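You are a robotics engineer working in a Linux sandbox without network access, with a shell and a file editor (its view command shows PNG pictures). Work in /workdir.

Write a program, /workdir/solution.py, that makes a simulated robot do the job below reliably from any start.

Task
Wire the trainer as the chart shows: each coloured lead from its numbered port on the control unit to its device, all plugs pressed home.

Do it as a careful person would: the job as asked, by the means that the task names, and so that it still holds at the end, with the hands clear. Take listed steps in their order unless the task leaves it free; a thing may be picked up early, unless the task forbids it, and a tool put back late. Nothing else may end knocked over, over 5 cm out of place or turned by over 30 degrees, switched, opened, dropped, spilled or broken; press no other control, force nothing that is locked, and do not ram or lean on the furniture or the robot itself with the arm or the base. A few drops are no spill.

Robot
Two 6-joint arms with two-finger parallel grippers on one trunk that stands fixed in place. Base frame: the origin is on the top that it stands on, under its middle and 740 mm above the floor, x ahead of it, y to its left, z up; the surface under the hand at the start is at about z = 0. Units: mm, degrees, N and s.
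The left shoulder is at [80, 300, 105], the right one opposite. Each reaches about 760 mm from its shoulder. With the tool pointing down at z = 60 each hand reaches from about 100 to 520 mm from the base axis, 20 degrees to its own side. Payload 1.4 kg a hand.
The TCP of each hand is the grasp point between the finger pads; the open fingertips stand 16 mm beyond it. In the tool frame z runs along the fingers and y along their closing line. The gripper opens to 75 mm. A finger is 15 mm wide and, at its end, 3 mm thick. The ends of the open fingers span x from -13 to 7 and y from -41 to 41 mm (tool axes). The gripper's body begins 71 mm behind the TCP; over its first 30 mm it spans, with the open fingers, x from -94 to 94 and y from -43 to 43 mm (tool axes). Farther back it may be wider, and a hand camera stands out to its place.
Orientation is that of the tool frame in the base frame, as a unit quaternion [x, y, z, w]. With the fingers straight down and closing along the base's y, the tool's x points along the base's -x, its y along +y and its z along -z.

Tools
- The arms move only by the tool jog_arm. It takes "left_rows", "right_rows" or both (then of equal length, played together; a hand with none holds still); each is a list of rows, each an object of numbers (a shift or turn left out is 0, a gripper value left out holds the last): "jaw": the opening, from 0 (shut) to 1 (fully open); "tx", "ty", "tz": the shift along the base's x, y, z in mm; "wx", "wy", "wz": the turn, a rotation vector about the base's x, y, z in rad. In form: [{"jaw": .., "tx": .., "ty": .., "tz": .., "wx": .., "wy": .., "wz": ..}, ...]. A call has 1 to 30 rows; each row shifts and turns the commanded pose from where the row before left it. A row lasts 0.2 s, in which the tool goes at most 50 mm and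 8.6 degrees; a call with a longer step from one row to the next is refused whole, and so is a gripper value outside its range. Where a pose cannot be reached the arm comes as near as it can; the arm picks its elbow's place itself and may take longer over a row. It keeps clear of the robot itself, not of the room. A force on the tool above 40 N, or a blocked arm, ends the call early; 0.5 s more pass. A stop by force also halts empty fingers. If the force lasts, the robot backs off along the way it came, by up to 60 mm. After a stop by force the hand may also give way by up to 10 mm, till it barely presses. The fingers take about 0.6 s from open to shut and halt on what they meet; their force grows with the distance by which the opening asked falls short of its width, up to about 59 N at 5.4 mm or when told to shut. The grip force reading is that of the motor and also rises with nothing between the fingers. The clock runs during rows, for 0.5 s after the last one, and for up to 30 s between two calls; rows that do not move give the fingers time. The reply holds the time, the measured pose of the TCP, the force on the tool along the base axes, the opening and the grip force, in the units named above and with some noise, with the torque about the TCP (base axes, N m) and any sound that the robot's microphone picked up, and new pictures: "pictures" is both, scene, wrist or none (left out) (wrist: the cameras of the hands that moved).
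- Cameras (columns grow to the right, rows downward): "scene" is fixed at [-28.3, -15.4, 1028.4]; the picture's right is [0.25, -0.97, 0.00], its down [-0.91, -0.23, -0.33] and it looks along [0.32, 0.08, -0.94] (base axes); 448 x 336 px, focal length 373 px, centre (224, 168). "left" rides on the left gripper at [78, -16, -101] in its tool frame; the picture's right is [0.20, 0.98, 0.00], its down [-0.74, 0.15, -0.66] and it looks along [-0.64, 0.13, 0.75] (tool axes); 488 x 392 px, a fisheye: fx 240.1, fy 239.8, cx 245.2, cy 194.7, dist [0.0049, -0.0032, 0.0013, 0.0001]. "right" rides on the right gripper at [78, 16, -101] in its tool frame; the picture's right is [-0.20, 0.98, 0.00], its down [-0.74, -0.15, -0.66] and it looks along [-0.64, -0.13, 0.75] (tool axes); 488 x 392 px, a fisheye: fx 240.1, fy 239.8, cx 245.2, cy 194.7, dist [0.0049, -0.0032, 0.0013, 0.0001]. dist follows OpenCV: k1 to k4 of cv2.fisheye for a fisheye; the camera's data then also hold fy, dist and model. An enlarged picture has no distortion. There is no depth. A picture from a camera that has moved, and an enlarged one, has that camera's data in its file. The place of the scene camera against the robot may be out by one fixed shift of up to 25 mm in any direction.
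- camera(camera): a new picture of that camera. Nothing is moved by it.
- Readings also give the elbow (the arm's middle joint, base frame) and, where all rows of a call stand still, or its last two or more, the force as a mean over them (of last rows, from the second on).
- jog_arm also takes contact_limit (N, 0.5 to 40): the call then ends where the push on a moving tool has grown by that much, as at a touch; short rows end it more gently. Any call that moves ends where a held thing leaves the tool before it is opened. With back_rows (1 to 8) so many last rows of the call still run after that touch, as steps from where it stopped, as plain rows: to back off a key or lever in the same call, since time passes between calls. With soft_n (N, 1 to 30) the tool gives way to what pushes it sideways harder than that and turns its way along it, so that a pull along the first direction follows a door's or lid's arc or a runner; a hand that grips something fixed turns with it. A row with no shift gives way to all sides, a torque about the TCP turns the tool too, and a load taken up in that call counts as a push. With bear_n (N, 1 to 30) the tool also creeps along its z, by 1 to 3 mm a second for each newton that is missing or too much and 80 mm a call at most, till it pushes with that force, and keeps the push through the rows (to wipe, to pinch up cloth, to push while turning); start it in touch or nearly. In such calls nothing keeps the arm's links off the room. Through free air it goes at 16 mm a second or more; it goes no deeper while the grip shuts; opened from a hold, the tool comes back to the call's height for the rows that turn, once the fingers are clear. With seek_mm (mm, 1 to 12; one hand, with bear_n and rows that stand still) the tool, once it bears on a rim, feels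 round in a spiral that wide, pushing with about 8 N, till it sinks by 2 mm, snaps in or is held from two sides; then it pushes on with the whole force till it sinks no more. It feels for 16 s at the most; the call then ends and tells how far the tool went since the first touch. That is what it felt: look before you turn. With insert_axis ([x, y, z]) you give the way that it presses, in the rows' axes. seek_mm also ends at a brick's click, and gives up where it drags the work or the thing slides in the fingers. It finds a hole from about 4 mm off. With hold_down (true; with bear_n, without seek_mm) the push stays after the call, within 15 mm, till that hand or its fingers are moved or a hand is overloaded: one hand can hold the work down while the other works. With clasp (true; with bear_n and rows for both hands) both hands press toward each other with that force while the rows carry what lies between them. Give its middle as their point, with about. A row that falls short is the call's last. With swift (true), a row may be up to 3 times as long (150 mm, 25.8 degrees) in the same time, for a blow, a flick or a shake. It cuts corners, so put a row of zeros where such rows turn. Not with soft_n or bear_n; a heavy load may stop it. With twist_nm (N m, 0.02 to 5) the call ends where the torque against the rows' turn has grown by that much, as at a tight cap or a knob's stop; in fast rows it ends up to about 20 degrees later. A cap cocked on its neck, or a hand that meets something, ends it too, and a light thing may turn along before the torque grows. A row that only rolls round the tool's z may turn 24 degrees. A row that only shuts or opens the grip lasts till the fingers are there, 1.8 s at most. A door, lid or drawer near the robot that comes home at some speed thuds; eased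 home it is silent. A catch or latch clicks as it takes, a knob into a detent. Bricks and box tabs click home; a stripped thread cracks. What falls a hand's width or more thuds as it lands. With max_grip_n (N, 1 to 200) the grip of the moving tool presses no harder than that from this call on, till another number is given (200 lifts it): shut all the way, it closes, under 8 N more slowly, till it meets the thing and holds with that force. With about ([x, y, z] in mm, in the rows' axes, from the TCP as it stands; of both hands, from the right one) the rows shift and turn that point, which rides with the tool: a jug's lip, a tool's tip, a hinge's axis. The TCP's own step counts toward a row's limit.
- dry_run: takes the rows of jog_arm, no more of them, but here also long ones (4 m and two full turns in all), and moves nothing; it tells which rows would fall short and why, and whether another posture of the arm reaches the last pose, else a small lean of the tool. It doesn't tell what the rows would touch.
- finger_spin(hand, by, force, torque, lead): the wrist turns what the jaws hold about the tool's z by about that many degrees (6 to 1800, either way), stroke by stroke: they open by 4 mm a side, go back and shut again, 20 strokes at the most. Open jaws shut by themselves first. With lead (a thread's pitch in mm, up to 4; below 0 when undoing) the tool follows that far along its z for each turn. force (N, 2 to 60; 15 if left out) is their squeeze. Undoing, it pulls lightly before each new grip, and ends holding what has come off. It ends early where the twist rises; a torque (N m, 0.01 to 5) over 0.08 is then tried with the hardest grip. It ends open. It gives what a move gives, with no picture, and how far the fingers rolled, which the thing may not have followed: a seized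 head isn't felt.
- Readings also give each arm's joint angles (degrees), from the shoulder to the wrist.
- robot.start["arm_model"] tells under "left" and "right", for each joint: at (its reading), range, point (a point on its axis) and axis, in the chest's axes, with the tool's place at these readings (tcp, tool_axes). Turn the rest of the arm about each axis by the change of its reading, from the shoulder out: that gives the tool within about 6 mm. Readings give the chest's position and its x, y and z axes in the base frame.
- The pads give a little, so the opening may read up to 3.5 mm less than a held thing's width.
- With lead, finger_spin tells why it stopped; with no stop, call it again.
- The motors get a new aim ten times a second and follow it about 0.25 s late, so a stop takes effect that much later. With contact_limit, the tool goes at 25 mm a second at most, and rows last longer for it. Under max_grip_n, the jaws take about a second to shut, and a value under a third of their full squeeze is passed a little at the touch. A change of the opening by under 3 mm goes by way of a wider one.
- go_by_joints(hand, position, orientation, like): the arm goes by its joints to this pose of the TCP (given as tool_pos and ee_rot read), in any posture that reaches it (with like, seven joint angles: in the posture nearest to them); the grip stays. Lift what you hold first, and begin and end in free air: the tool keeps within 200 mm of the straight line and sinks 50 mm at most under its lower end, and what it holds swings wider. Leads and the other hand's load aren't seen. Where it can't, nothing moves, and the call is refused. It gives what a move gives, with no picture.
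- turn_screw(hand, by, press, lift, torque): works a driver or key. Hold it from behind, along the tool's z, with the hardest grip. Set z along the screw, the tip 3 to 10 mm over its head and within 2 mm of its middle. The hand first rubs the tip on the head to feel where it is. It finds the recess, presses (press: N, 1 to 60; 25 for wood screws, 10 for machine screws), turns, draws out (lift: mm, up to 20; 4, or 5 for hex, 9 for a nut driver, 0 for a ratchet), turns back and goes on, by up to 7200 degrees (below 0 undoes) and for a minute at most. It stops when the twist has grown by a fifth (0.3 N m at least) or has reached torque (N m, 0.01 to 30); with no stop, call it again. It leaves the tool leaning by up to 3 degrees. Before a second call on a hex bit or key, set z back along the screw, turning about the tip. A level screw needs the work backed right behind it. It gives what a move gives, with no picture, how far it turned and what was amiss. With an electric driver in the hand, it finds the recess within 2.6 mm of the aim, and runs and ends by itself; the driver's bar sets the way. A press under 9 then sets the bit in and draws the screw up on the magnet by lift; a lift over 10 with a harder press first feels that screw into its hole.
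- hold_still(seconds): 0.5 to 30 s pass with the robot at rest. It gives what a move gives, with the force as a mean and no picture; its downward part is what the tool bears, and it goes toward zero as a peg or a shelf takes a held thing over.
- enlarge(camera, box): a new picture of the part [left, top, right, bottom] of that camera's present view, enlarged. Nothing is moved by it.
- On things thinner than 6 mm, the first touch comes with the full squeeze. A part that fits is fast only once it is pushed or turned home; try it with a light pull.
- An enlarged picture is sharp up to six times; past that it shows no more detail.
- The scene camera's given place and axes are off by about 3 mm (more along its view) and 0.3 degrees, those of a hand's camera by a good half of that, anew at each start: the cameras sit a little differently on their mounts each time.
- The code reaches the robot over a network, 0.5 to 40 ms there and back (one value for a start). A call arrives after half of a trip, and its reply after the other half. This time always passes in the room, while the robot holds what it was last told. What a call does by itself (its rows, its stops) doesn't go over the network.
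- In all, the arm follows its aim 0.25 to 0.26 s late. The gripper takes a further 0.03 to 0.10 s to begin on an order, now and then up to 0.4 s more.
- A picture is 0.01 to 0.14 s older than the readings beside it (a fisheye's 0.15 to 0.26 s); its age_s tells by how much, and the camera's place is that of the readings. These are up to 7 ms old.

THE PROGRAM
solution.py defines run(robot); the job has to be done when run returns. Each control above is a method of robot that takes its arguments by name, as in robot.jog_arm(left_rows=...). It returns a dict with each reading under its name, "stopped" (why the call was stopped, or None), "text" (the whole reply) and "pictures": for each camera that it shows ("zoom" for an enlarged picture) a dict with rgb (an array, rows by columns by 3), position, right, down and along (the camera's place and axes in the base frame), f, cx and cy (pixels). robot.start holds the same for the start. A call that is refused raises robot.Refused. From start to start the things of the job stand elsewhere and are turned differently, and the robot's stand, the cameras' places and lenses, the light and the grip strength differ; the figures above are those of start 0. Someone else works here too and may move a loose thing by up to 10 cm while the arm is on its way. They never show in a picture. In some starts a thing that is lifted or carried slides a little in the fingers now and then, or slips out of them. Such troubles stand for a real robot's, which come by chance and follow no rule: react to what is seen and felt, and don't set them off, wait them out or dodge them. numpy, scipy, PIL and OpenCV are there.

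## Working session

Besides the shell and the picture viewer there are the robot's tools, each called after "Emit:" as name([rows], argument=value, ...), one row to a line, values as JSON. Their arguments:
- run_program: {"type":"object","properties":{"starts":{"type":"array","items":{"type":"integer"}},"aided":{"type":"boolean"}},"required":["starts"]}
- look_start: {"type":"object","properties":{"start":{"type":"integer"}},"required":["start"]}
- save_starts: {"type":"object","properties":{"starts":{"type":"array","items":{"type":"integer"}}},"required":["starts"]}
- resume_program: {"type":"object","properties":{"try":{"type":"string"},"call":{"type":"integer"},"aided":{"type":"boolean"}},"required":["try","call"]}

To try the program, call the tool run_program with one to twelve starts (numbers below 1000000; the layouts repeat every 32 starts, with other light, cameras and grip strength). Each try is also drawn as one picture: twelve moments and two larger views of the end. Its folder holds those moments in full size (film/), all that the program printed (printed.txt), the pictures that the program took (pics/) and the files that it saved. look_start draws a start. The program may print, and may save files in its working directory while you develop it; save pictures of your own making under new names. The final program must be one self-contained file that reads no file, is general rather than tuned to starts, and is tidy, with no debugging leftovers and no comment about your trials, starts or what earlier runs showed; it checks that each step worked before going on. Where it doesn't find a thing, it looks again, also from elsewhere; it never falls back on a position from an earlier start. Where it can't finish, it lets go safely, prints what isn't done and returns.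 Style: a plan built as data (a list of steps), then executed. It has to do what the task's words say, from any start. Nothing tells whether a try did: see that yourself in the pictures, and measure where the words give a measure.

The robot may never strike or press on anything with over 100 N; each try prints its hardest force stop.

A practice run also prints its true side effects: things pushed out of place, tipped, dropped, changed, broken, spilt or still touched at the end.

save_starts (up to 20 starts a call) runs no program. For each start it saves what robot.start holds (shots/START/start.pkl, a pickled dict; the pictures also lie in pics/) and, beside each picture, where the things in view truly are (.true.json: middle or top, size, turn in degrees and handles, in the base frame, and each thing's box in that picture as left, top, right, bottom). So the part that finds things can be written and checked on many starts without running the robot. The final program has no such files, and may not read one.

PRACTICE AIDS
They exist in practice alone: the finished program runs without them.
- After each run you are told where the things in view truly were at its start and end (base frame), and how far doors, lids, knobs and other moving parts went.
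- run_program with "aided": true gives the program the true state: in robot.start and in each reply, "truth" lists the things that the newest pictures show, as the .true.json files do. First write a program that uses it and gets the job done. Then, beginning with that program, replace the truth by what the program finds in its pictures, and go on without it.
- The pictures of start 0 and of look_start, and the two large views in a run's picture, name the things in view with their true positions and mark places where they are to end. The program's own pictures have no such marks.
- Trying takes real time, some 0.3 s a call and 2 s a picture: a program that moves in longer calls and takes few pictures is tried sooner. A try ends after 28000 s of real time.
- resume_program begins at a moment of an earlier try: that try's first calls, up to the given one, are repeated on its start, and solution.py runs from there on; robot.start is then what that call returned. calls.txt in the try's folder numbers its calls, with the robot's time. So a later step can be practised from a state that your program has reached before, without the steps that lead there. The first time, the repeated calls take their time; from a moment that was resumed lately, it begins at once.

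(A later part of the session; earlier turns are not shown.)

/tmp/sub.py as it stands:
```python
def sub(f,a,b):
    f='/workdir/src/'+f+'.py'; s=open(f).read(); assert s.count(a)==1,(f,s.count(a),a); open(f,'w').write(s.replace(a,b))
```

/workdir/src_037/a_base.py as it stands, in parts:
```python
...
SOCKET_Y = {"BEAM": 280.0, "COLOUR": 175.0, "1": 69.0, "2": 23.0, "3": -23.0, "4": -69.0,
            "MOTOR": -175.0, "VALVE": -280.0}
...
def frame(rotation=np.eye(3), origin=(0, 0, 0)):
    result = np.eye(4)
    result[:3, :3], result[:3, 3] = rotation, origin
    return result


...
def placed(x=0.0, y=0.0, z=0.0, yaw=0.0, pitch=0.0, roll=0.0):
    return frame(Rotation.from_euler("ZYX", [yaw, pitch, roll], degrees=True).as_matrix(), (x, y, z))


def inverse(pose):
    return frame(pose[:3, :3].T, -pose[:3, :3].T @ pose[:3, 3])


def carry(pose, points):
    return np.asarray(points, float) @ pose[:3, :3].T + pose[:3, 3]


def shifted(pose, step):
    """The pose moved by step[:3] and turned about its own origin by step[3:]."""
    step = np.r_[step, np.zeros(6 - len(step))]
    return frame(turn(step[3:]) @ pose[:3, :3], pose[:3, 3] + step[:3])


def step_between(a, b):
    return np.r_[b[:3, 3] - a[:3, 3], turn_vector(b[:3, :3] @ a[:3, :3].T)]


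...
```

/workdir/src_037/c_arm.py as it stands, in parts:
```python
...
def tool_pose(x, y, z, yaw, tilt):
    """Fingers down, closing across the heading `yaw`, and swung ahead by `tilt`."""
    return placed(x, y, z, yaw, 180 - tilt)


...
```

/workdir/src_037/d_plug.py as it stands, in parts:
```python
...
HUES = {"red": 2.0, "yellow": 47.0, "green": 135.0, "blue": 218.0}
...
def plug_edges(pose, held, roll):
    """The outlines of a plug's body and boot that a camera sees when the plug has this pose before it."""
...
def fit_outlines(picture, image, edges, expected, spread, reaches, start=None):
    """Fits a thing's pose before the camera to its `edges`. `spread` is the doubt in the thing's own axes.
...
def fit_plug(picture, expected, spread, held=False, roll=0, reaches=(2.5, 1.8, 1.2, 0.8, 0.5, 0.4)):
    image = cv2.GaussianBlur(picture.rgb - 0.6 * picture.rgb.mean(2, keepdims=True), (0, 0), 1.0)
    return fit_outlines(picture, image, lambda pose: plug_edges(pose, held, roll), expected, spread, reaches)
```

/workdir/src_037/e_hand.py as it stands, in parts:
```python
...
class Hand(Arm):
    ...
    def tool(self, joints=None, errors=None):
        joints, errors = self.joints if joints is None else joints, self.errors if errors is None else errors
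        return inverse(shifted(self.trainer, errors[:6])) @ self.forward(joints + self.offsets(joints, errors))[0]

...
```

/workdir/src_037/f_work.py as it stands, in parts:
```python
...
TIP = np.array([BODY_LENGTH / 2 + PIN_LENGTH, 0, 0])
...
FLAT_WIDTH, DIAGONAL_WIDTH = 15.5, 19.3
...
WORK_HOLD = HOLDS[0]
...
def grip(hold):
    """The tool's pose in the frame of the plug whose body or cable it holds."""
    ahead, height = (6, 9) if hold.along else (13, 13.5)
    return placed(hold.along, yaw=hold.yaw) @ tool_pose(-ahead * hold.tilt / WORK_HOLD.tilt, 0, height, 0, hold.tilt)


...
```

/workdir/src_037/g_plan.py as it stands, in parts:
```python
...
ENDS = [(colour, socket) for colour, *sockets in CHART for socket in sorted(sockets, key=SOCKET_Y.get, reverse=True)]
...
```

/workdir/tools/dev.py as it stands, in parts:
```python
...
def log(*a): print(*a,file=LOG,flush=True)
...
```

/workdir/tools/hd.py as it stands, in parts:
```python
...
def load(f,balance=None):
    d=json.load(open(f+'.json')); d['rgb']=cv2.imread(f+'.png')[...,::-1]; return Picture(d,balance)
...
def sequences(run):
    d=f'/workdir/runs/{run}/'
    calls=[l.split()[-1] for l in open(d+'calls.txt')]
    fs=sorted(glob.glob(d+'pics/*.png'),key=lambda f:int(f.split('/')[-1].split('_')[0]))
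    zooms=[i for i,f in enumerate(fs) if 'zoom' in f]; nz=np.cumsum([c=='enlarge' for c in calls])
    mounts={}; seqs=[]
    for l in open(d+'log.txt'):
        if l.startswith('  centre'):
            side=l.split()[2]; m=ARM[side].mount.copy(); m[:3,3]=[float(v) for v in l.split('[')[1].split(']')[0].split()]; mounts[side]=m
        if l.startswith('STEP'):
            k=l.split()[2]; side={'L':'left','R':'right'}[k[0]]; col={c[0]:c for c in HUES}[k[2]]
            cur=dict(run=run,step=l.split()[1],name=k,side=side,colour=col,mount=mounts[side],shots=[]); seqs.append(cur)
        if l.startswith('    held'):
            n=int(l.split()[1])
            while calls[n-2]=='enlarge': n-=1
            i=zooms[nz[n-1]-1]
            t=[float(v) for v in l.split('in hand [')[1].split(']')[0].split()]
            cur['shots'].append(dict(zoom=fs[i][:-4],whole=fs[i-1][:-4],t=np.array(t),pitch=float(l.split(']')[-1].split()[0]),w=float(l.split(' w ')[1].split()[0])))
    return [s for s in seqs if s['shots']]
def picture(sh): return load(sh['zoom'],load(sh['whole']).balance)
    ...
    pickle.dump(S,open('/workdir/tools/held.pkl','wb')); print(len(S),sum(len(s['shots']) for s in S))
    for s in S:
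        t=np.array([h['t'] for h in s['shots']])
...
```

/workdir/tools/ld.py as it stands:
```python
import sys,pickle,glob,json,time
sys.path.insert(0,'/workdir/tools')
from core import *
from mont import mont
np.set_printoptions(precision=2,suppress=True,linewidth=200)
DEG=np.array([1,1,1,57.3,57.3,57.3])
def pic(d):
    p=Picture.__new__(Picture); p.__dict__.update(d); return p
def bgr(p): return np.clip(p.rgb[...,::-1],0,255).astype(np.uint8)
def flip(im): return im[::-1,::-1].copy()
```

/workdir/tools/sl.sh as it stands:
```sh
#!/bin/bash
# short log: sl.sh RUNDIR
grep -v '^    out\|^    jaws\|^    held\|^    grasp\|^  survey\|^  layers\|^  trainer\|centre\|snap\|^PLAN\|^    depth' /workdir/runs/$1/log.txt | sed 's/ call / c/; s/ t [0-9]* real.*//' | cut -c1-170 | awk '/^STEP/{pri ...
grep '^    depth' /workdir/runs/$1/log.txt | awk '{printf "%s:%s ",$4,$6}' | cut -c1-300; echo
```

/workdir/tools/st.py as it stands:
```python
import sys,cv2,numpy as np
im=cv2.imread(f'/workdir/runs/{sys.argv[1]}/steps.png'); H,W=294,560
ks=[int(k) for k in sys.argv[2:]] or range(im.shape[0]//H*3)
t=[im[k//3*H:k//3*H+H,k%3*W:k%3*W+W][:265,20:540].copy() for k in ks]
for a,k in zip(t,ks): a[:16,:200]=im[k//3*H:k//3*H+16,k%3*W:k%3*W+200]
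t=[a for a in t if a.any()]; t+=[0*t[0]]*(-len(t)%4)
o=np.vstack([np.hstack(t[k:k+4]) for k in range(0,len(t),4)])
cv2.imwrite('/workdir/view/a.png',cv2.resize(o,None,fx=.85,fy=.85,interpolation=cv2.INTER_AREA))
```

View /workdir/view/a.png

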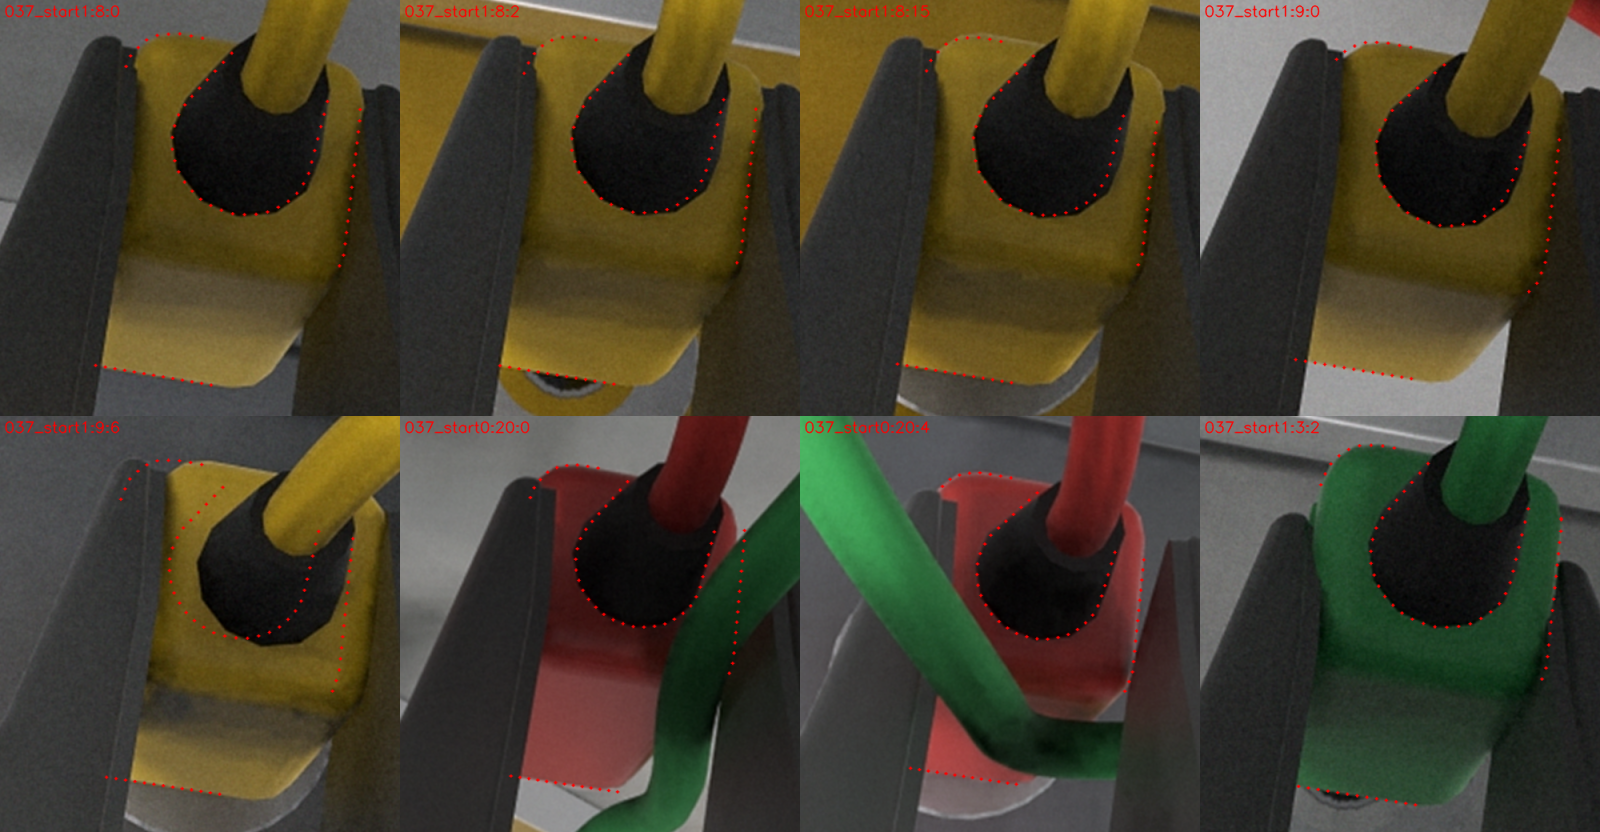

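```bash
cd /workdir/tools && python3 - <<'E'
s=open('hd.py').read()
s=s.replace("""        if l.startswith('    held'):""","""        if l.startswith('    grasp'): cur['plan']=[float(v) for v in re.split('[,| ]',l.split('(')[1].split(')')[0])[:4]]
        if l.startswith('    jaws') and l.split()[2]=='0' and 'plan' in cur:
            got=[float(v) for v in re.split('[,| ]',l.split('(')[1].split(')')[0])[:4]]
            yaw=cur['plan'][3]+180; hold=eval('Hold'+cur['name'].split(')',1)[1]+cur['rest']) if cur['name'].count('(')>1 else WORK_HOLD
            T=tool_pose(*cur['plan'][:3],yaw,hold.tilt); plug=T@inverse(grip(hold)); T[:3,3]=got[:3]
            cur['prior']=inverse(T)@plug; cur['prior'][1,3]=0; cur['hold']=hold
        if 'snap' in l and seqs: cur['snap']=len(cur['shots'])
        if l.startswith('    held'):""")
s=s.replace("mount=mounts[side],shots=[])","mount=mounts[side],shots=[],rest=l.split(k)[1].split(' call')[0])")
s=s.replace("t=np.array(t),","t=np.array(t),tip=np.array([float(v) for v in l.split('tip [')[1].split(']')[0].split()]),")
s=s.replace("if s['shots']]","if s['shots'] and s.get('hold')==WORK_HOLD]")
s=s.split("    for s in S:")[0]
open('hd.py','w').write(s)
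E
python3 hd.py && cat > t_hf.py <<'E'
from hd import *
from multiprocessing import Pool
S=[s for s in pickle.load(open('held.pkl','rb')) if 'snap' in s and s['snap']<len(s['shots']) and s['shots'][0]['w']<15.5]
def old(p,s,last):
    expected,spread=inverse(s['mount'])@last,[3,1,3,1.5,6,1.5]
    seen,share=fit_plug(p,expected,spread,True,0,(0.9,0.7,0.5,0.4))
    if share<0.8:
        fits=[fit_plug(p,expected@placed(x,0,z),spread,True,0) for x in (-5,0,5) for z in (-3,0,3)]
        seen,share=max([(seen,share+0.05)]+fits,key=lambda f:f[1])
    return s['mount']@seen,share
def anchored(spread,image=None):
    def f(p,s,last):
        im=cv2.GaussianBlur(p.rgb-0.6*p.rgb.mean(2,keepdims=True),(0,0),1.0) if image is None else image(p,s)
        e=lambda q:plug_edges(q,True,0); back=inverse(s['mount']); ex=back@s['prior']
        seen,share=fit_outlines(p,im,e,ex,spread,(1.2,0.9,0.7,0.5,0.4),back@last)
        if share<0.8:
            fits=[fit_outlines(p,im,e,ex,spread,(2.5,1.8,1.2,0.8,0.5,0.4),ex@placed(0,0,z)) for z in (-4,-2,0,2,4)]
            seen,share=max([(seen,share+0.05)]+fits,key=lambda f:f[1])
        return s['mount']@seen,share
    return f
def logim(p,s):
    l=60*np.log(p.rgb+20); return cv2.GaussianBlur(l-0.6*l.mean(2,keepdims=True),(0,0),1.0)
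V={'old':old,'a':anchored([2,0.4,2,1,6,1]),'log':anchored([2,0.4,2,1,6,1],logim),'log3':anchored([3,0.4,3,1,6,1],logim)}
def work(s):
    ps=[picture(h) for h in s['shots']]; out={}
    for name,f in V.items():
        last=s['prior']; r=[]
        for p in ps:
            last,share=f(p,s,last); r.append((last,share))
        out[name]=r
    return out
if __name__=='__main__':
    t=time.time()
    with Pool(2) as pool: res=pool.map(work,S)
    pickle.dump(res,open('hf.pkl','wb')); print(len(S),time.time()-t)
    for name in V:
        rows=[]
        for s,r in zip(S,res):
            k=s['snap']; tips=np.array([carry(placed(0,0,0,0,145),carry(h,TIP)) for h,_ in r[name]]); oldtip=carry(placed(0,0,0,0,145),carry(r['old'][k][0],TIP))
            sock=[so for c,so in ENDS if c==s['colour'] and so[:2]==s['name'][3:].strip('!')][0]
            rows.append(np.r_[s['shots'][k]['tip']+tips[k]-oldtip-(10,SOCKET_Y[sock],34),np.ptp(tips,axis=0),min(sh for _,sh in r[name]),np.mean([sh for _,sh in r[name]])])
        rows=np.array(rows); print(name,'mean',rows.mean(0),'\n   std',rows.std(0),'\n   worst',abs(rows).max(0)[:6],rows[:,6].min())
        print('   ',{c:rows[[s['colour']==c for s in S]][:,[0,2,7]].mean(0) for c in HUES})
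E
OMP_NUM_THREADS=1 python3 t_hf.py
```

```text
237 815
107 119.29150152206421
old mean [-0.81  0.01  0.11  0.79  0.32  0.35  0.76  0.8 ] 
   std [0.68 0.38 0.22 0.68 0.39 0.54 0.24 0.22] 
   worst [2.8  2.6  1.2  5.   2.82 3.27] 0.05
    {'red': array([-0.65,  0.04,  0.77]), 'yellow': array([-1.18,  0.25,  0.84]), 'green': array([-0.37,  0.04,  0.79]), 'blue': array([-0.79,  0.06,  0.79])}
a mean [-0.86  0.    0.17  0.68  0.19  0.44  0.75  0.8 ] 
   std [0.96 0.28 0.68 0.54 0.13 0.66 0.24 0.22] 
   worst [8.67 2.26 6.8  4.08 0.82 3.28] 0.05
    {'red': array([-0.92,  0.3 ,  0.76]), 'yellow': array([-1.15,  0.25,  0.84]), 'green': array([-0.38,  0.04,  0.79]), 'blue': array([-0.78,  0.05,  0.78])}
log mean [-0.54  0.01  0.09  1.04  0.25  0.88  0.75  0.81] 
   std [1.04 0.3  0.67 0.64 0.14 1.19 0.24 0.22] 
   worst [8.11 2.36 6.73 2.6  0.58 6.8 ] 0.05
    {'red': array([-0.59,  0.2 ,  0.77]), 'yellow': array([-0.99,  0.19,  0.85]), 'green': array([ 0.13, -0.1 ,  0.79]), 'blue': array([-0.42, -0.02,  0.8 ])}
log3 mean [-0.51  0.01  0.08  1.16  0.25  0.83  0.75  0.81] 
   std [0.98 0.27 0.65 0.76 0.15 0.93 0.24 0.22] 
   worst [6.96 2.   6.47 4.49 0.67 3.83] 0.05
    {'red': array([-0.52,  0.19,  0.77]), 'yellow': array([-0.98,  0.19,  0.85]), 'green': array([ 0.16, -0.1 ,  0.79]), 'blue': array([-0.4 , -0.02,  0.79])}
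```

```bash
cd /workdir/tools && cat > t_hf2.py <<'E'
from t_hf import *
res=pickle.load(open('hf.pkl','rb'))
good=[min(sh for _,sh in r['old'])>0.4 for r in res]
print('bad',collections.Counter(s['run'] for s,g in zip(S,good) if not g))
for name in res[0]:
    rows=[];ss=[]
    for s,r,g in zip(S,res,good):
        if not g: continue
        k=s['snap']; tips=np.array([carry(placed(0,0,0,0,145),carry(h,TIP)) for h,_ in r[name]]); oldtip=carry(placed(0,0,0,0,145),carry(r['old'][k][0],TIP))
        sock=[so for c,so in ENDS if c==s['colour'] and so[:2]==s['name'][3:].strip('!')][0]
        rows.append(np.r_[s['shots'][k]['tip']+tips[k]-oldtip-(10,SOCKET_Y[sock],34),np.ptp(tips,axis=0),min(sh for _,sh in r[name]),np.mean([sh for _,sh in r[name]])]); ss.append(s)
    rows=np.array(rows); print(name,'mean',rows.mean(0),'\n   std',rows.std(0))
    for s,r in zip(ss,rows):
        if abs(r[0]+.7)>1.8 or abs(r[1:3]).max()>0.8 or r[4:6].max()>2: print('     ',s['run'],s['step'],s['name'],r,s['prior'][:3,3])
E
python3 t_hf2.py
```

```text
bad Counter({'032_start3': 8, '032_start0': 3})
old mean [-0.84 -0.    0.11  0.86  0.34  0.35  0.84  0.87] 
   std [0.7  0.38 0.21 0.67 0.4  0.53 0.04 0.03]
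      033_start6 8 L:gCO [-0.3  -0.1   0.1   1.18  0.82  2.53  0.81  0.86] [-1.34  0.   17.79]
      033_start6 18 L:yBE [-2.    0.1   0.3   1.69  0.49  2.82  0.83  0.86] [-3.94  0.   18.26]
      033_start8 9 R:b3 [ 0.1   0.2  -1.2   2.16  1.04  1.52  0.77  0.79] [-6.44  0.   15.25]
      034_start2 17 R:b3 [ 0.1   0.8  -0.2   0.68  0.5   0.16  0.82  0.84] [-5.87  0.   15.83]
      037_start0 20 L:r1 [-1.4  -0.1   0.1   4.31  2.4   3.27  0.6   0.81] [-3.08  0.   18.88]
      037_start1 8 L:yBE [ 2.8  -2.   -0.5   5.    2.82  1.33  0.71  0.78] [-6.83  0.   15.65]
      037_start1 9 L:y2 [ 0.4  -2.6  -0.1   1.91  1.57  0.52  0.78  0.81] [-7.    0.   17.23]
a mean [-0.9  -0.01  0.17  0.73  0.2   0.46  0.83  0.86] 
   std [1.   0.28 0.71 0.53 0.12 0.67 0.05 0.05]
      033_start6 8 L:gCO [-0.01 -0.05  0.02  1.37  0.4   2.51  0.87  0.91] [-1.34  0.   17.79]
      033_start6 17 L:yBE [-2.06 -0.14  0.43  1.21  0.26  2.22  0.81  0.87] [-2.82  0.   17.6 ]
      033_start6 18 L:yBE [-1.9  -0.06  0.25  1.8   0.45  3.28  0.81  0.85] [-3.94  0.   18.26]
      033_start8 9 R:b3 [-0.19 -0.42 -1.21  0.7   0.27  1.3   0.73  0.79] [-6.44  0.   15.25]
      037_start0 20 L:r1 [-8.67  2.26  6.8   1.45  0.25  2.59  0.45  0.51] [-3.08  0.   18.88]
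      037_start1 9 L:y2 [ 1.51 -0.55 -0.36  3.18  0.82  0.67  0.75  0.79] [-7.    0.   17.23]
      037_start19 16 L:yBE [-0.71  0.02  0.2   0.99  0.25  2.17  0.81  0.85] [-2.32  0.   17.86]
log mean [-0.57 -0.01  0.09  1.13  0.26  0.95  0.83  0.87] 
   std [1.08 0.3  0.71 0.6  0.13 1.22 0.05 0.05]
      033_start0 22 L:yBE [-1.57  0.04  0.23  1.6   0.3   6.8   0.83  0.87] [-6.01  0.   15.68]
      033_start2 1 L:r1 [ 1.59 -0.39 -0.36  0.5   0.14  0.13  0.81  0.82] [-7.48  0.   16.96]
      033_start2 12 L:yBE [-1.35 -0.14  0.2   2.08  0.29  2.16  0.82  0.88] [-3.89  0.   18.35]
      033_start6 8 L:gCO [ 0.39  0.04 -0.09  1.4   0.56  2.55  0.86  0.89] [-1.34  0.   17.79]
      033_start6 15 R:bVA [-0.56 -0.    0.    1.8   0.27  2.6   0.8   0.85] [-2.65  0.   18.34]
      033_start6 16 L:yBE [-1.74 -0.06  0.29  1.99  0.17  2.15  0.82  0.9 ] [-1.96  0.   18.71]
      033_start6 17 L:yBE [-2.12 -0.14  0.44  1.91  0.32  2.47  0.8   0.87] [-2.82  0.   17.6 ]
      033_start6 18 L:yBE [-1.85 -0.09  0.31  2.28  0.45  2.83  0.8   0.84] [-3.94  0.   18.26]
      033_start6 19 L:yBE [-1.89  0.1   0.36  2.08  0.19  2.93  0.82  0.9 ] [-1.74  0.   18.68]
      033_start6 22 L:yBE [-1.78 -0.14  0.33  1.76  0.21  2.25  0.82  0.88] [-2.66  0.   19.81]
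      033_start8 11 L:yBE [-1.51  0.28  0.3   2.1   0.38  6.67  0.81  0.86] [-3.58  0.   16.79]
      033_start8 15 L:yBE [-1.59  0.28  0.26  2.12  0.46  2.13  0.83  0.88] [-3.17  0.   19.07]
      033_start8 18 L:yBE [-1.52  0.23  0.21  2.6   0.4   3.76  0.77  0.87] [-3.75  0.   17.52]
      033_start8 22 L:yBE [-1.76  0.22  0.38  2.18  0.41  2.5   0.81  0.88] [-1.93  0.   17.71]
      034_start2 14 L:yBE [-0.35 -0.16  0.07  1.83  0.4   2.12  0.8   0.83] [-4.04  0.   17.6 ]
      034_start6 14 L:yBE [-0.94 -0.03  0.2   2.04  0.22  2.13  0.8   0.85] [-1.96  0.   17.36]
      037_start0 19 L:yBE [-0.54 -0.05  0.02  1.33  0.41  2.09  0.85  0.91] [-2.13  0.   16.26]
      037_start0 20 L:r1 [-8.11  2.36  6.73  1.58  0.35  2.47  0.42  0.51] [-3.08  0.   18.88]
      037_start19 16 L:yBE [-0.65  0.07  0.1   1.79  0.2   2.34  0.81  0.88] [-2.32  0.   17.86]
log3 mean [-0.54 -0.01  0.08  1.26  0.27  0.89  0.83  0.87] 
   std [1.02 0.27 0.68 0.72 0.14 0.95 0.05 0.04]
      033_start2 1 L:r1 [ 1.71 -0.38 -0.41  0.65  0.16  0.2   0.81  0.83] [-7.48  0.   16.96]
      033_start2 12 L:yBE [-1.36 -0.14  0.18  2.03  0.32  2.23  0.81  0.87] [-3.89  0.   18.35]
      033_start6 8 L:gCO [ 0.62  0.14 -0.17  1.64  0.58  2.61  0.88  0.9 ] [-1.34  0.   17.79]
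      033_start6 15 R:bVA [-0.65  0.03  0.1   1.91  0.24  2.61  0.83  0.87] [-2.65  0.   18.34]
      033_start6 16 L:yBE [-1.74 -0.04  0.3   2.02  0.15  2.16  0.81  0.89] [-1.96  0.   18.71]
      033_start6 17 L:yBE [-2.14 -0.09  0.44  2.11  0.4   2.6   0.81  0.88] [-2.82  0.   17.6 ]
      033_start6 18 L:yBE [-1.76 -0.11  0.21  2.65  0.57  2.94  0.8   0.85] [-3.94  0.   18.26]
      033_start6 19 L:yBE [-1.93  0.09  0.37  2.1   0.29  2.96  0.81  0.9 ] [-1.74  0.   18.68]
      033_start6 22 L:yBE [-1.74 -0.08  0.35  1.97  0.27  2.3   0.83  0.89] [-2.66  0.   19.81]
      033_start8 15 L:yBE [-1.6   0.27  0.27  2.23  0.41  2.01  0.78  0.88] [-3.17  0.   19.07]
      033_start8 18 L:yBE [-1.48  0.3   0.23  2.88  0.41  3.83  0.76  0.86] [-3.75  0.   17.52]
      033_start8 22 L:yBE [-1.79  0.22  0.42  2.05  0.27  2.13  0.81  0.88] [-1.93  0.   17.71]
      034_start2 14 L:yBE [-0.31 -0.15 -0.03  2.02  0.4   2.16  0.8   0.84] [-4.04  0.   17.6 ]
      034_start6 14 L:yBE [-0.86 -0.03  0.13  2.05  0.18  3.04  0.8   0.86] [-1.96  0.   17.36]
      037_start0 19 L:yBE [-0.63 -0.06  0.05  1.48  0.5   2.41  0.85  0.91] [-2.13  0.   16.26]
      037_start0 20 L:r1 [-6.96  2.    6.47  4.49  0.48  3.72  0.52  0.58] [-3.08  0.   18.88]
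      037_start19 16 L:yBE [-0.65  0.12  0.1   1.87  0.26  2.39  0.81  0.86] [-2.32  0.   17.86]
      037_start5 17 R:bVA [-1.01 -0.01  0.04  1.57  0.31  2.09  0.81  0.9 ] [-1.85  0.   18.38]
```

```bash
cd /workdir/tools && python3 - <<'E'
s=open('t_hf.py').read()
a=s.index("V={"); b=s.index("def work")
s=s[:a]+'''def squared(h):
    y,p,r=Rotation.from_matrix((placed(0,0,0,0,145)@h)[:3,:3]).as_euler('ZYX',degrees=True)
    return placed(h[0,3],0,h[2,3],0,p-145)
def chain(tight,spread):
    def f(p,s,last):
        expected=inverse(s['mount'])@squared(last)
        seen,share=fit_plug(p,expected,tight,True,0,(0.9,0.7,0.5,0.4))
        if share<0.75:
            fits=[fit_plug(p,expected@placed(x,0,z),spread,True,0) for x in (-5,0,5) for z in (-3,0,3)]
            seen,share=max([(seen,share+0.1)]+fits,key=lambda f:f[1])
        return s['mount']@seen,share
    return f
V={'old':old,'b':chain([1.5,0.4,1.5,1,3,1],[2,0.5,3,1,6,1]),'c':chain([1,0.5,1.5,1,2,1],[1.5,0.5,3,1,5,1])}
'''+s[b:]
s=s.replace("if 'snap' in s and","if s['run']>'033' and 'snap' in s and").split("    for name in V:\n        rows")[0]
open('t_hf.py','w').write(s)
E
OMP_NUM_THREADS=1 python3 t_hf.py; python3 t_hf2.py
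```

```text
96 75.02763795852661
bad Counter()
old mean [-0.84 -0.    0.11  0.86  0.34  0.35  0.84  0.87] 
   std [0.7  0.38 0.21 0.67 0.4  0.53 0.04 0.03]
      033_start6 8 L:gCO [-0.3  -0.1   0.1   1.18  0.82  2.53  0.81  0.86] [-1.34  0.   17.79]
      033_start6 18 L:yBE [-2.    0.1   0.3   1.69  0.49  2.82  0.83  0.86] [-3.94  0.   18.26]
      033_start8 9 R:b3 [ 0.1   0.2  -1.2   2.16  1.04  1.52  0.77  0.79] [-6.44  0.   15.25]
      034_start2 17 R:b3 [ 0.1   0.8  -0.2   0.68  0.5   0.16  0.82  0.84] [-5.87  0.   15.83]
      037_start0 20 L:r1 [-1.4  -0.1   0.1   4.31  2.4   3.27  0.6   0.81] [-3.08  0.   18.88]
      037_start1 8 L:yBE [ 2.8  -2.   -0.5   5.    2.82  1.33  0.71  0.78] [-6.83  0.   15.65]
      037_start1 9 L:y2 [ 0.4  -2.6  -0.1   1.91  1.57  0.52  0.78  0.81] [-7.    0.   17.23]
b mean [-0.83 -0.02  0.1   0.71  0.19  0.27  0.83  0.86] 
   std [0.72 0.22 0.21 0.59 0.12 0.43 0.05 0.04]
      033_start6 8 L:gCO [-0.29 -0.12  0.05  0.9   0.44  2.53  0.82  0.88] [-1.34  0.   17.79]
      033_start8 9 R:b3 [-0.12 -0.43 -1.21  0.77  0.2   1.28  0.75  0.82] [-6.44  0.   15.25]
      037_start0 20 L:r1 [-1.11  1.53 -0.04  4.73  0.97  3.29  0.57  0.68] [-3.08  0.   18.88]
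      037_start1 8 L:yBE [ 3.62 -0.06 -0.63  3.89  0.43  1.15  0.71  0.8 ] [-6.83  0.   15.65]
c mean [-0.8   0.    0.1   0.66  0.19  0.27  0.83  0.87] 
   std [0.71 0.26 0.21 0.71 0.11 0.48 0.05 0.04]
      033_start6 8 L:gCO [-0.41 -0.12  0.08  0.64  0.38  2.4   0.85  0.89] [-1.34  0.   17.79]
      033_start8 9 R:b3 [-0.19 -0.44 -1.18  0.73  0.3   1.26  0.74  0.79] [-6.44  0.   15.25]
      037_start0 20 L:r1 [ 0.43  1.98 -0.4   6.37  0.75  3.99  0.56  0.68] [-3.08  0.   18.88]
      037_start1 8 L:yBE [ 3.53 -0.11 -0.62  3.74  0.34  1.13  0.73  0.8 ] [-6.83  0.   15.65]
```

```bash
cd /workdir && python3 - <<'E'
import sys; sys.path.insert(0,'/tmp')
from sub import sub
sub('f_work','''        picture, expected, spread = self.pictures[1], inverse(self.mount) @ self.held, [3, 1, 3, 1.5, 6, 1.5]
        roll = 45 if self.opening > FLAT_WIDTH else 0
        seen, share = fit_plug(picture, expected, spread, True, roll, (0.9, 0.7, 0.5, 0.4))
        if share < 0.8:
            fits = [fit_plug(picture, expected @ placed(x, 0, z), spread, True, roll)
                    for x in (-5, 0, 5) for z in (-3, 0, 3)]
            seen, share = max([(seen, share + 0.05)] + fits, key=lambda fit: fit[1])
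''','''        picture, expected = self.pictures[1], inverse(self.mount) @ self.squared(self.held)
        roll = 45 if self.opening > FLAT_WIDTH else 0
        seen, share = fit_plug(picture, expected, [1.5, 0.4, 1.5, 1, 3, 1], True, roll, (0.9, 0.7, 0.5, 0.4))
        if share < 0.75:
            fits = [fit_plug(picture, expected @ placed(x, 0, z), [2, 0.5, 3, 1, 6, 1], True, roll)
                    for x in (-6, 0, 6) for z in (-4, 0, 4)]
            seen, share = max([(seen, share + 0.1)] + fits, key=lambda fit: fit[1])
''')
sub('f_work','''    def see_held(self):''','''    def squared(self, held):
        """The pose nearest to `held` that the flat fingers allow: midway between them, and only pitched."""
        nominal = inverse(grip(self.hold))
        return shifted(nominal, step_between(nominal, held) * (1, 0, 1, 0, 1, 0))

    def see_held(self):''')
sub('f_work','''        reached = inverse(self.tool()) @ plug
        self.held, self.hold = frame(inverse(grip(hold))[:3, :3], reached[:3, 3] * (1, 0, 1)), hold
''','''        self.hold = hold
        self.held = self.squared(inverse(self.tool()) @ plug)
''')
E
bash tools/sl.sh 037_start5; awk '/^STEP 18/,/^STEP 19/' runs/037_start5/log.txt | cut -c1-170
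```

```text
1 R:gr(-70,-300,0) c42 p32 | 2 R:yl(-175,-210,0) c86 p55 | 3 R:yr(-105,-270,0) c129 p78 | 4 R:gl(-175,30,0) c173 p103 | 5 R:rMO c221 p129 | 6 R:r1 c282 p162 | 7 R:yl(-70,0,0) c342 p196 | 8 L:br(-175,90,0) c389 p219 | 9 R:yr(-70,-60,0) c432 p242 | 10 L:yBE c476 p265 | 11 L:y2 c537 p297 | 12 R:g4 c594 p327 | 13 R:gl(-105,0,0) c648 p356 | 14 L:bl(-105,180,0) c689 p377 | 15 R:br(-175,-150,0) c730 p398 | 16 R:b3 c775 p420 | 17 R:bVA c833 p451 | 18 R:gCO c892 p483
  TROUBLE 973 the pin does not find socket COLOUR
 | 19 L:gCO c987 p533
END calls 1055 t 1148.4 pics 572 real 1645
BEAM:10.4 COLOUR:10.4 1:10.3 2:10.1 3:10.0 4:10.1 MOTOR:10.0 VALVE:10.1 

STEP 18 R:gCO call 892 pic 483 t 985 real 1429
    out 897 r green (-101.5,-0.5,6.9|3) -> (-101.9,0.4,8.1|3) 0.93
    grasp 897 pic 487 (-114.3,-0.4,22.1|-177)
    jaws 902 0 13.8 (-114.0,0.7,20.1|-176)
    held 907 tip [-100.9    3.7   39.5] ypr [3.3 1.4 0.7] in hand [-2.7  0.2 16.6] -0.4 sh 0.87 w 13.8 F145/0.80
    held 916 tip [-32.9 175.8  31.2] ypr [ 0.1 -0.2 -0.1] in hand [-2.7  0.2 16.8] -0.1 sh 0.89 w 13.8 F228/0.91
    held 921 tip [ -9.1 174.   31.3] ypr [ 0.1  0.2 -0.3] in hand [-2.6  0.2 16.6] -0.2 sh 0.89 w 13.8 F224/0.89
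    held 926 tip [ -6.3 171.5  30. ] ypr [ 0.1  0.2 -0.9] in hand [-2.5  0.2 16.5] -0.1 sh 0.87 w 13.8 F198/0.82
    held 931 tip [ -8.1 172.2  30. ] ypr [ 0.3  0.6 -0.6] in hand [-2.5  0.2 16.5] -0.1 sh 0.89 w 13.8 F216/0.86
    held 936 tip [ -7.4 171.2  27.7] ypr [ 0.1  0.5 -1.1] in hand [-2.8  0.2 16.9] -0.2 sh 0.86 w 13.8 F215/0.87
    held 941 tip [ -6.8 170.1  27.9] ypr [ 0.2  0.5 -1.3] in hand [-2.7  0.2 16.8] -0.1 sh 0.86 w 13.8 F218/0.88
    held 946 tip [ -6.7 169.9  28.4] ypr [-0.   0.5 -0.9] in hand [-2.7  0.2 16.8] -0.0 sh 0.86 w 13.8 F206/0.83
    held 951 tip [ -6.4 170.4  27.7] ypr [-0.   0.5 -1. ] in hand [-2.8  0.2 16.9] -0.0 sh 0.85 w 13.8 F218/0.88
    held 956 tip [ -5.2 170.8  28.1] ypr [ 0.1  0.3 -0.8] in hand [-2.7  0.2 16.9] -0.0 sh 0.84 w 13.8 F212/0.87
    held 961 tip [ -4.7 167.9  28.1] ypr [-0.4  0.6 -0.9] in hand [-2.8  0.2 17. ] -0.0 sh 0.86 w 13.8 F210/0.87
    held 966 tip [ -5.7 170.5  29.7] ypr [ 0.   0.4 -0.6] in hand [-2.6  0.2 16.8] -0.0 sh 0.87 w 13.8 F207/0.83
    jaws 971 28.0 27.6 (-109.1,-0.2,25.2|-177)
  TROUBLE 973 the pin does not find socket COLOUR
  survey 987 gl(-101.5,-0.5,6.9|3) | in MOTOR:9.6 1:9.6 BEAM:9.6 2:9.6 4:9.6 3:9.6 VALVE:9.6
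  layers r<g:0 g<b:1
PLAN L:gCO
STEP 19 L:gCO call 987 pic 533 t 1078 real 1561
```

```bash
cd /workdir && python3 tools/st.py 037_start5
```

```text
(no output)
```

View /workdir/view/a.png

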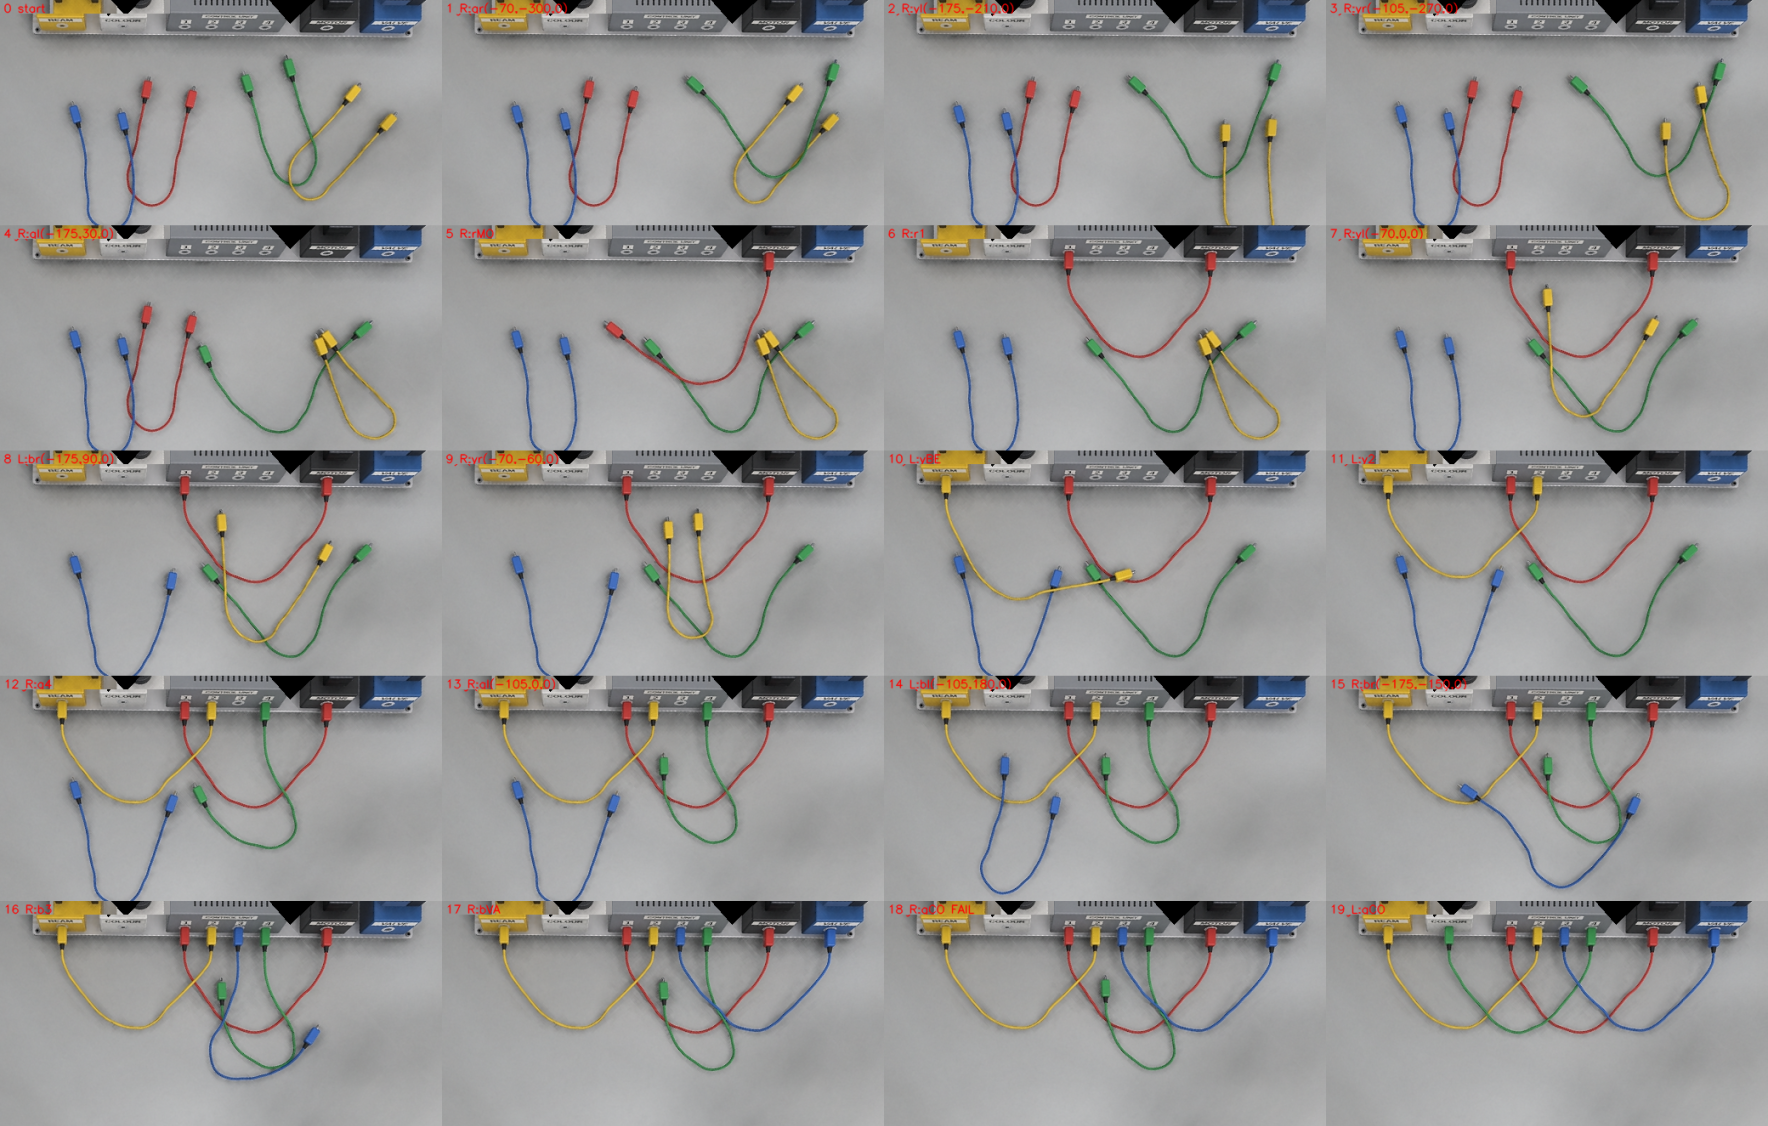

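```bash
cd /workdir/tools && cat > t_miss.py <<'E'
from hd import *
S=[s for s in pickle.load(open('held.pkl','rb')) if s['run']>=sys.argv[1] and '(' not in s['name'] and '!' not in s['name']]
pairs=[];cnt=collections.Counter();first=[]
for s in S:
    sock=[so for c,so in ENDS if c==s['colour'] and so[:2]==s['name'][3:]][0]
    e=np.array([h['tip']-(0,SOCKET_Y[sock],34) for h in s['shots'][2:s.get('snap',99)]]); cnt[len(e)]+=1
    if len(e): first.append(e[0])
    if len(e)>3: print(s['run'],s['step'],s['name'],' '.join(f'({x:.1f},{y:.1f},{z:.1f})' for x,y,z in e[:8]))
print(sorted(cnt.items()),np.mean(first,0),np.std(first,0))
E
python3 t_miss.py 033
```

```text
033_start0 21 R:y2 (-2.5,2.0,3.1) (-0.7,0.4,2.2) (-1.3,1.2,0.8) (2.2,0.3,0.0)
033_start2 5 L:b3 (-2.5,0.4,2.0) (-2.1,-0.9,2.3) (-2.2,-1.1,1.5) (2.0,0.1,0.0)
033_start6 18 L:yBE (-3.5,-1.2,3.0) (-1.8,-0.3,2.7) (-1.1,0.2,-2.8) (-0.2,0.2,0.1) (1.2,0.3,0.2)
033_start8 11 L:yBE (-4.8,-0.3,-1.3) (0.8,0.2,0.2) (-4.4,0.5,-1.5) (0.9,0.2,0.2) (-2.4,-0.2,-0.1) (1.5,0.2,0.2)
033_start8 16 L:yBE (-6.0,0.9,-1.7) (-5.0,-2.6,0.1) (-3.0,-3.3,-0.2) (-0.6,-2.7,1.3) (-2.2,-1.9,0.3) (-2.8,-0.6,1.8) (-3.7,-0.8,-1.2) (2.1,0.2,0.3)
033_start8 18 L:yBE (-2.5,-3.2,0.6) (-2.2,-2.1,-0.6) (-0.9,-3.2,2.8) (-0.3,-2.2,0.2) (-3.2,-1.1,0.0) (1.7,0.2,0.1)
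033_start8 21 L:yBE (-2.9,-2.3,0.4) (-3.4,-2.2,0.9) (-1.5,0.4,1.6) (1.5,0.1,0.2)
034_start0 23 R:y2 (-1.1,1.9,3.8) (-1.4,2.6,1.4) (-1.0,1.0,0.0) (2.1,0.2,0.1)
034_start2 14 L:yBE (-3.1,3.3,-1.7) (-1.8,1.2,-2.3) (-1.9,1.7,-2.0) (-0.2,3.3,0.7) (-1.4,1.6,1.1) (-0.5,0.7,-0.1) (1.7,0.2,0.0)
034_start2 19 R:bVA (-2.9,-0.1,0.6) (-0.1,0.6,-3.4) (-2.0,-1.0,-2.6) (-2.4,-1.4,-0.4) (-0.7,0.3,-5.2) (-2.9,0.0,3.4) (-0.6,0.1,0.6) (1.4,0.1,0.3)
034_start6 14 L:yBE (-2.1,-3.6,1.7) (-1.1,-2.9,1.3) (-2.3,-0.6,0.5) (2.3,0.1,0.0)
034_start8 14 R:bVA (-3.6,0.2,-0.8) (-0.3,0.4,-3.2) (-3.7,0.7,-1.5) (1.9,0.2,0.1)
037_start0 19 L:yBE (-1.9,4.4,-1.9) (-2.7,3.8,-0.7) (-1.9,2.5,-0.1) (-1.8,1.8,-0.6) (0.2,2.8,-2.6) (-0.1,1.4,0.5) (2.7,0.2,0.0)
037_start1 5 R:r1 (-0.9,1.5,2.3) (0.2,2.2,3.6) (-1.9,-0.8,-0.9) (2.2,0.1,-0.1)
037_start1 8 L:yBE (1.3,-1.3,-2.2) (-1.5,-1.1,-0.6) (4.1,-1.7,1.3) (-1.5,-1.0,-0.3) (3.6,-1.4,-0.4) (-1.9,-1.4,-0.4) (4.6,-0.8,1.1) (-1.5,-0.5,-0.9)
037_start1 9 L:y2 (-4.1,0.1,-1.1) (3.3,-2.3,-0.3) (-2.6,-0.1,-1.6) (1.5,0.5,-1.0)
037_start1 16 R:bVA (-1.4,-4.0,-0.8) (-2.1,-3.4,0.6) (-2.5,-2.9,0.6) (-3.0,-2.5,-1.0) (-3.5,-2.3,0.4) (-3.8,-3.0,-0.3) (-0.5,-2.0,1.0) (-1.2,-1.9,2.0)
037_start5 18 R:gCO (-9.1,-1.0,-2.7) (-6.3,-3.5,-4.0) (-8.1,-2.8,-4.0) (-7.4,-3.8,-6.3) (-6.8,-4.9,-6.1) (-6.7,-5.1,-5.6) (-6.4,-4.6,-6.3) (-5.2,-4.2,-5.9)
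[(0, 2), (2, 63), (3, 17), (4, 8), (5, 1), (6, 2), (7, 2), (8, 2), (10, 1), (11, 1), (13, 1)] [-3.11 -0.09  0.43] [1.43 1.29 1.31]
```

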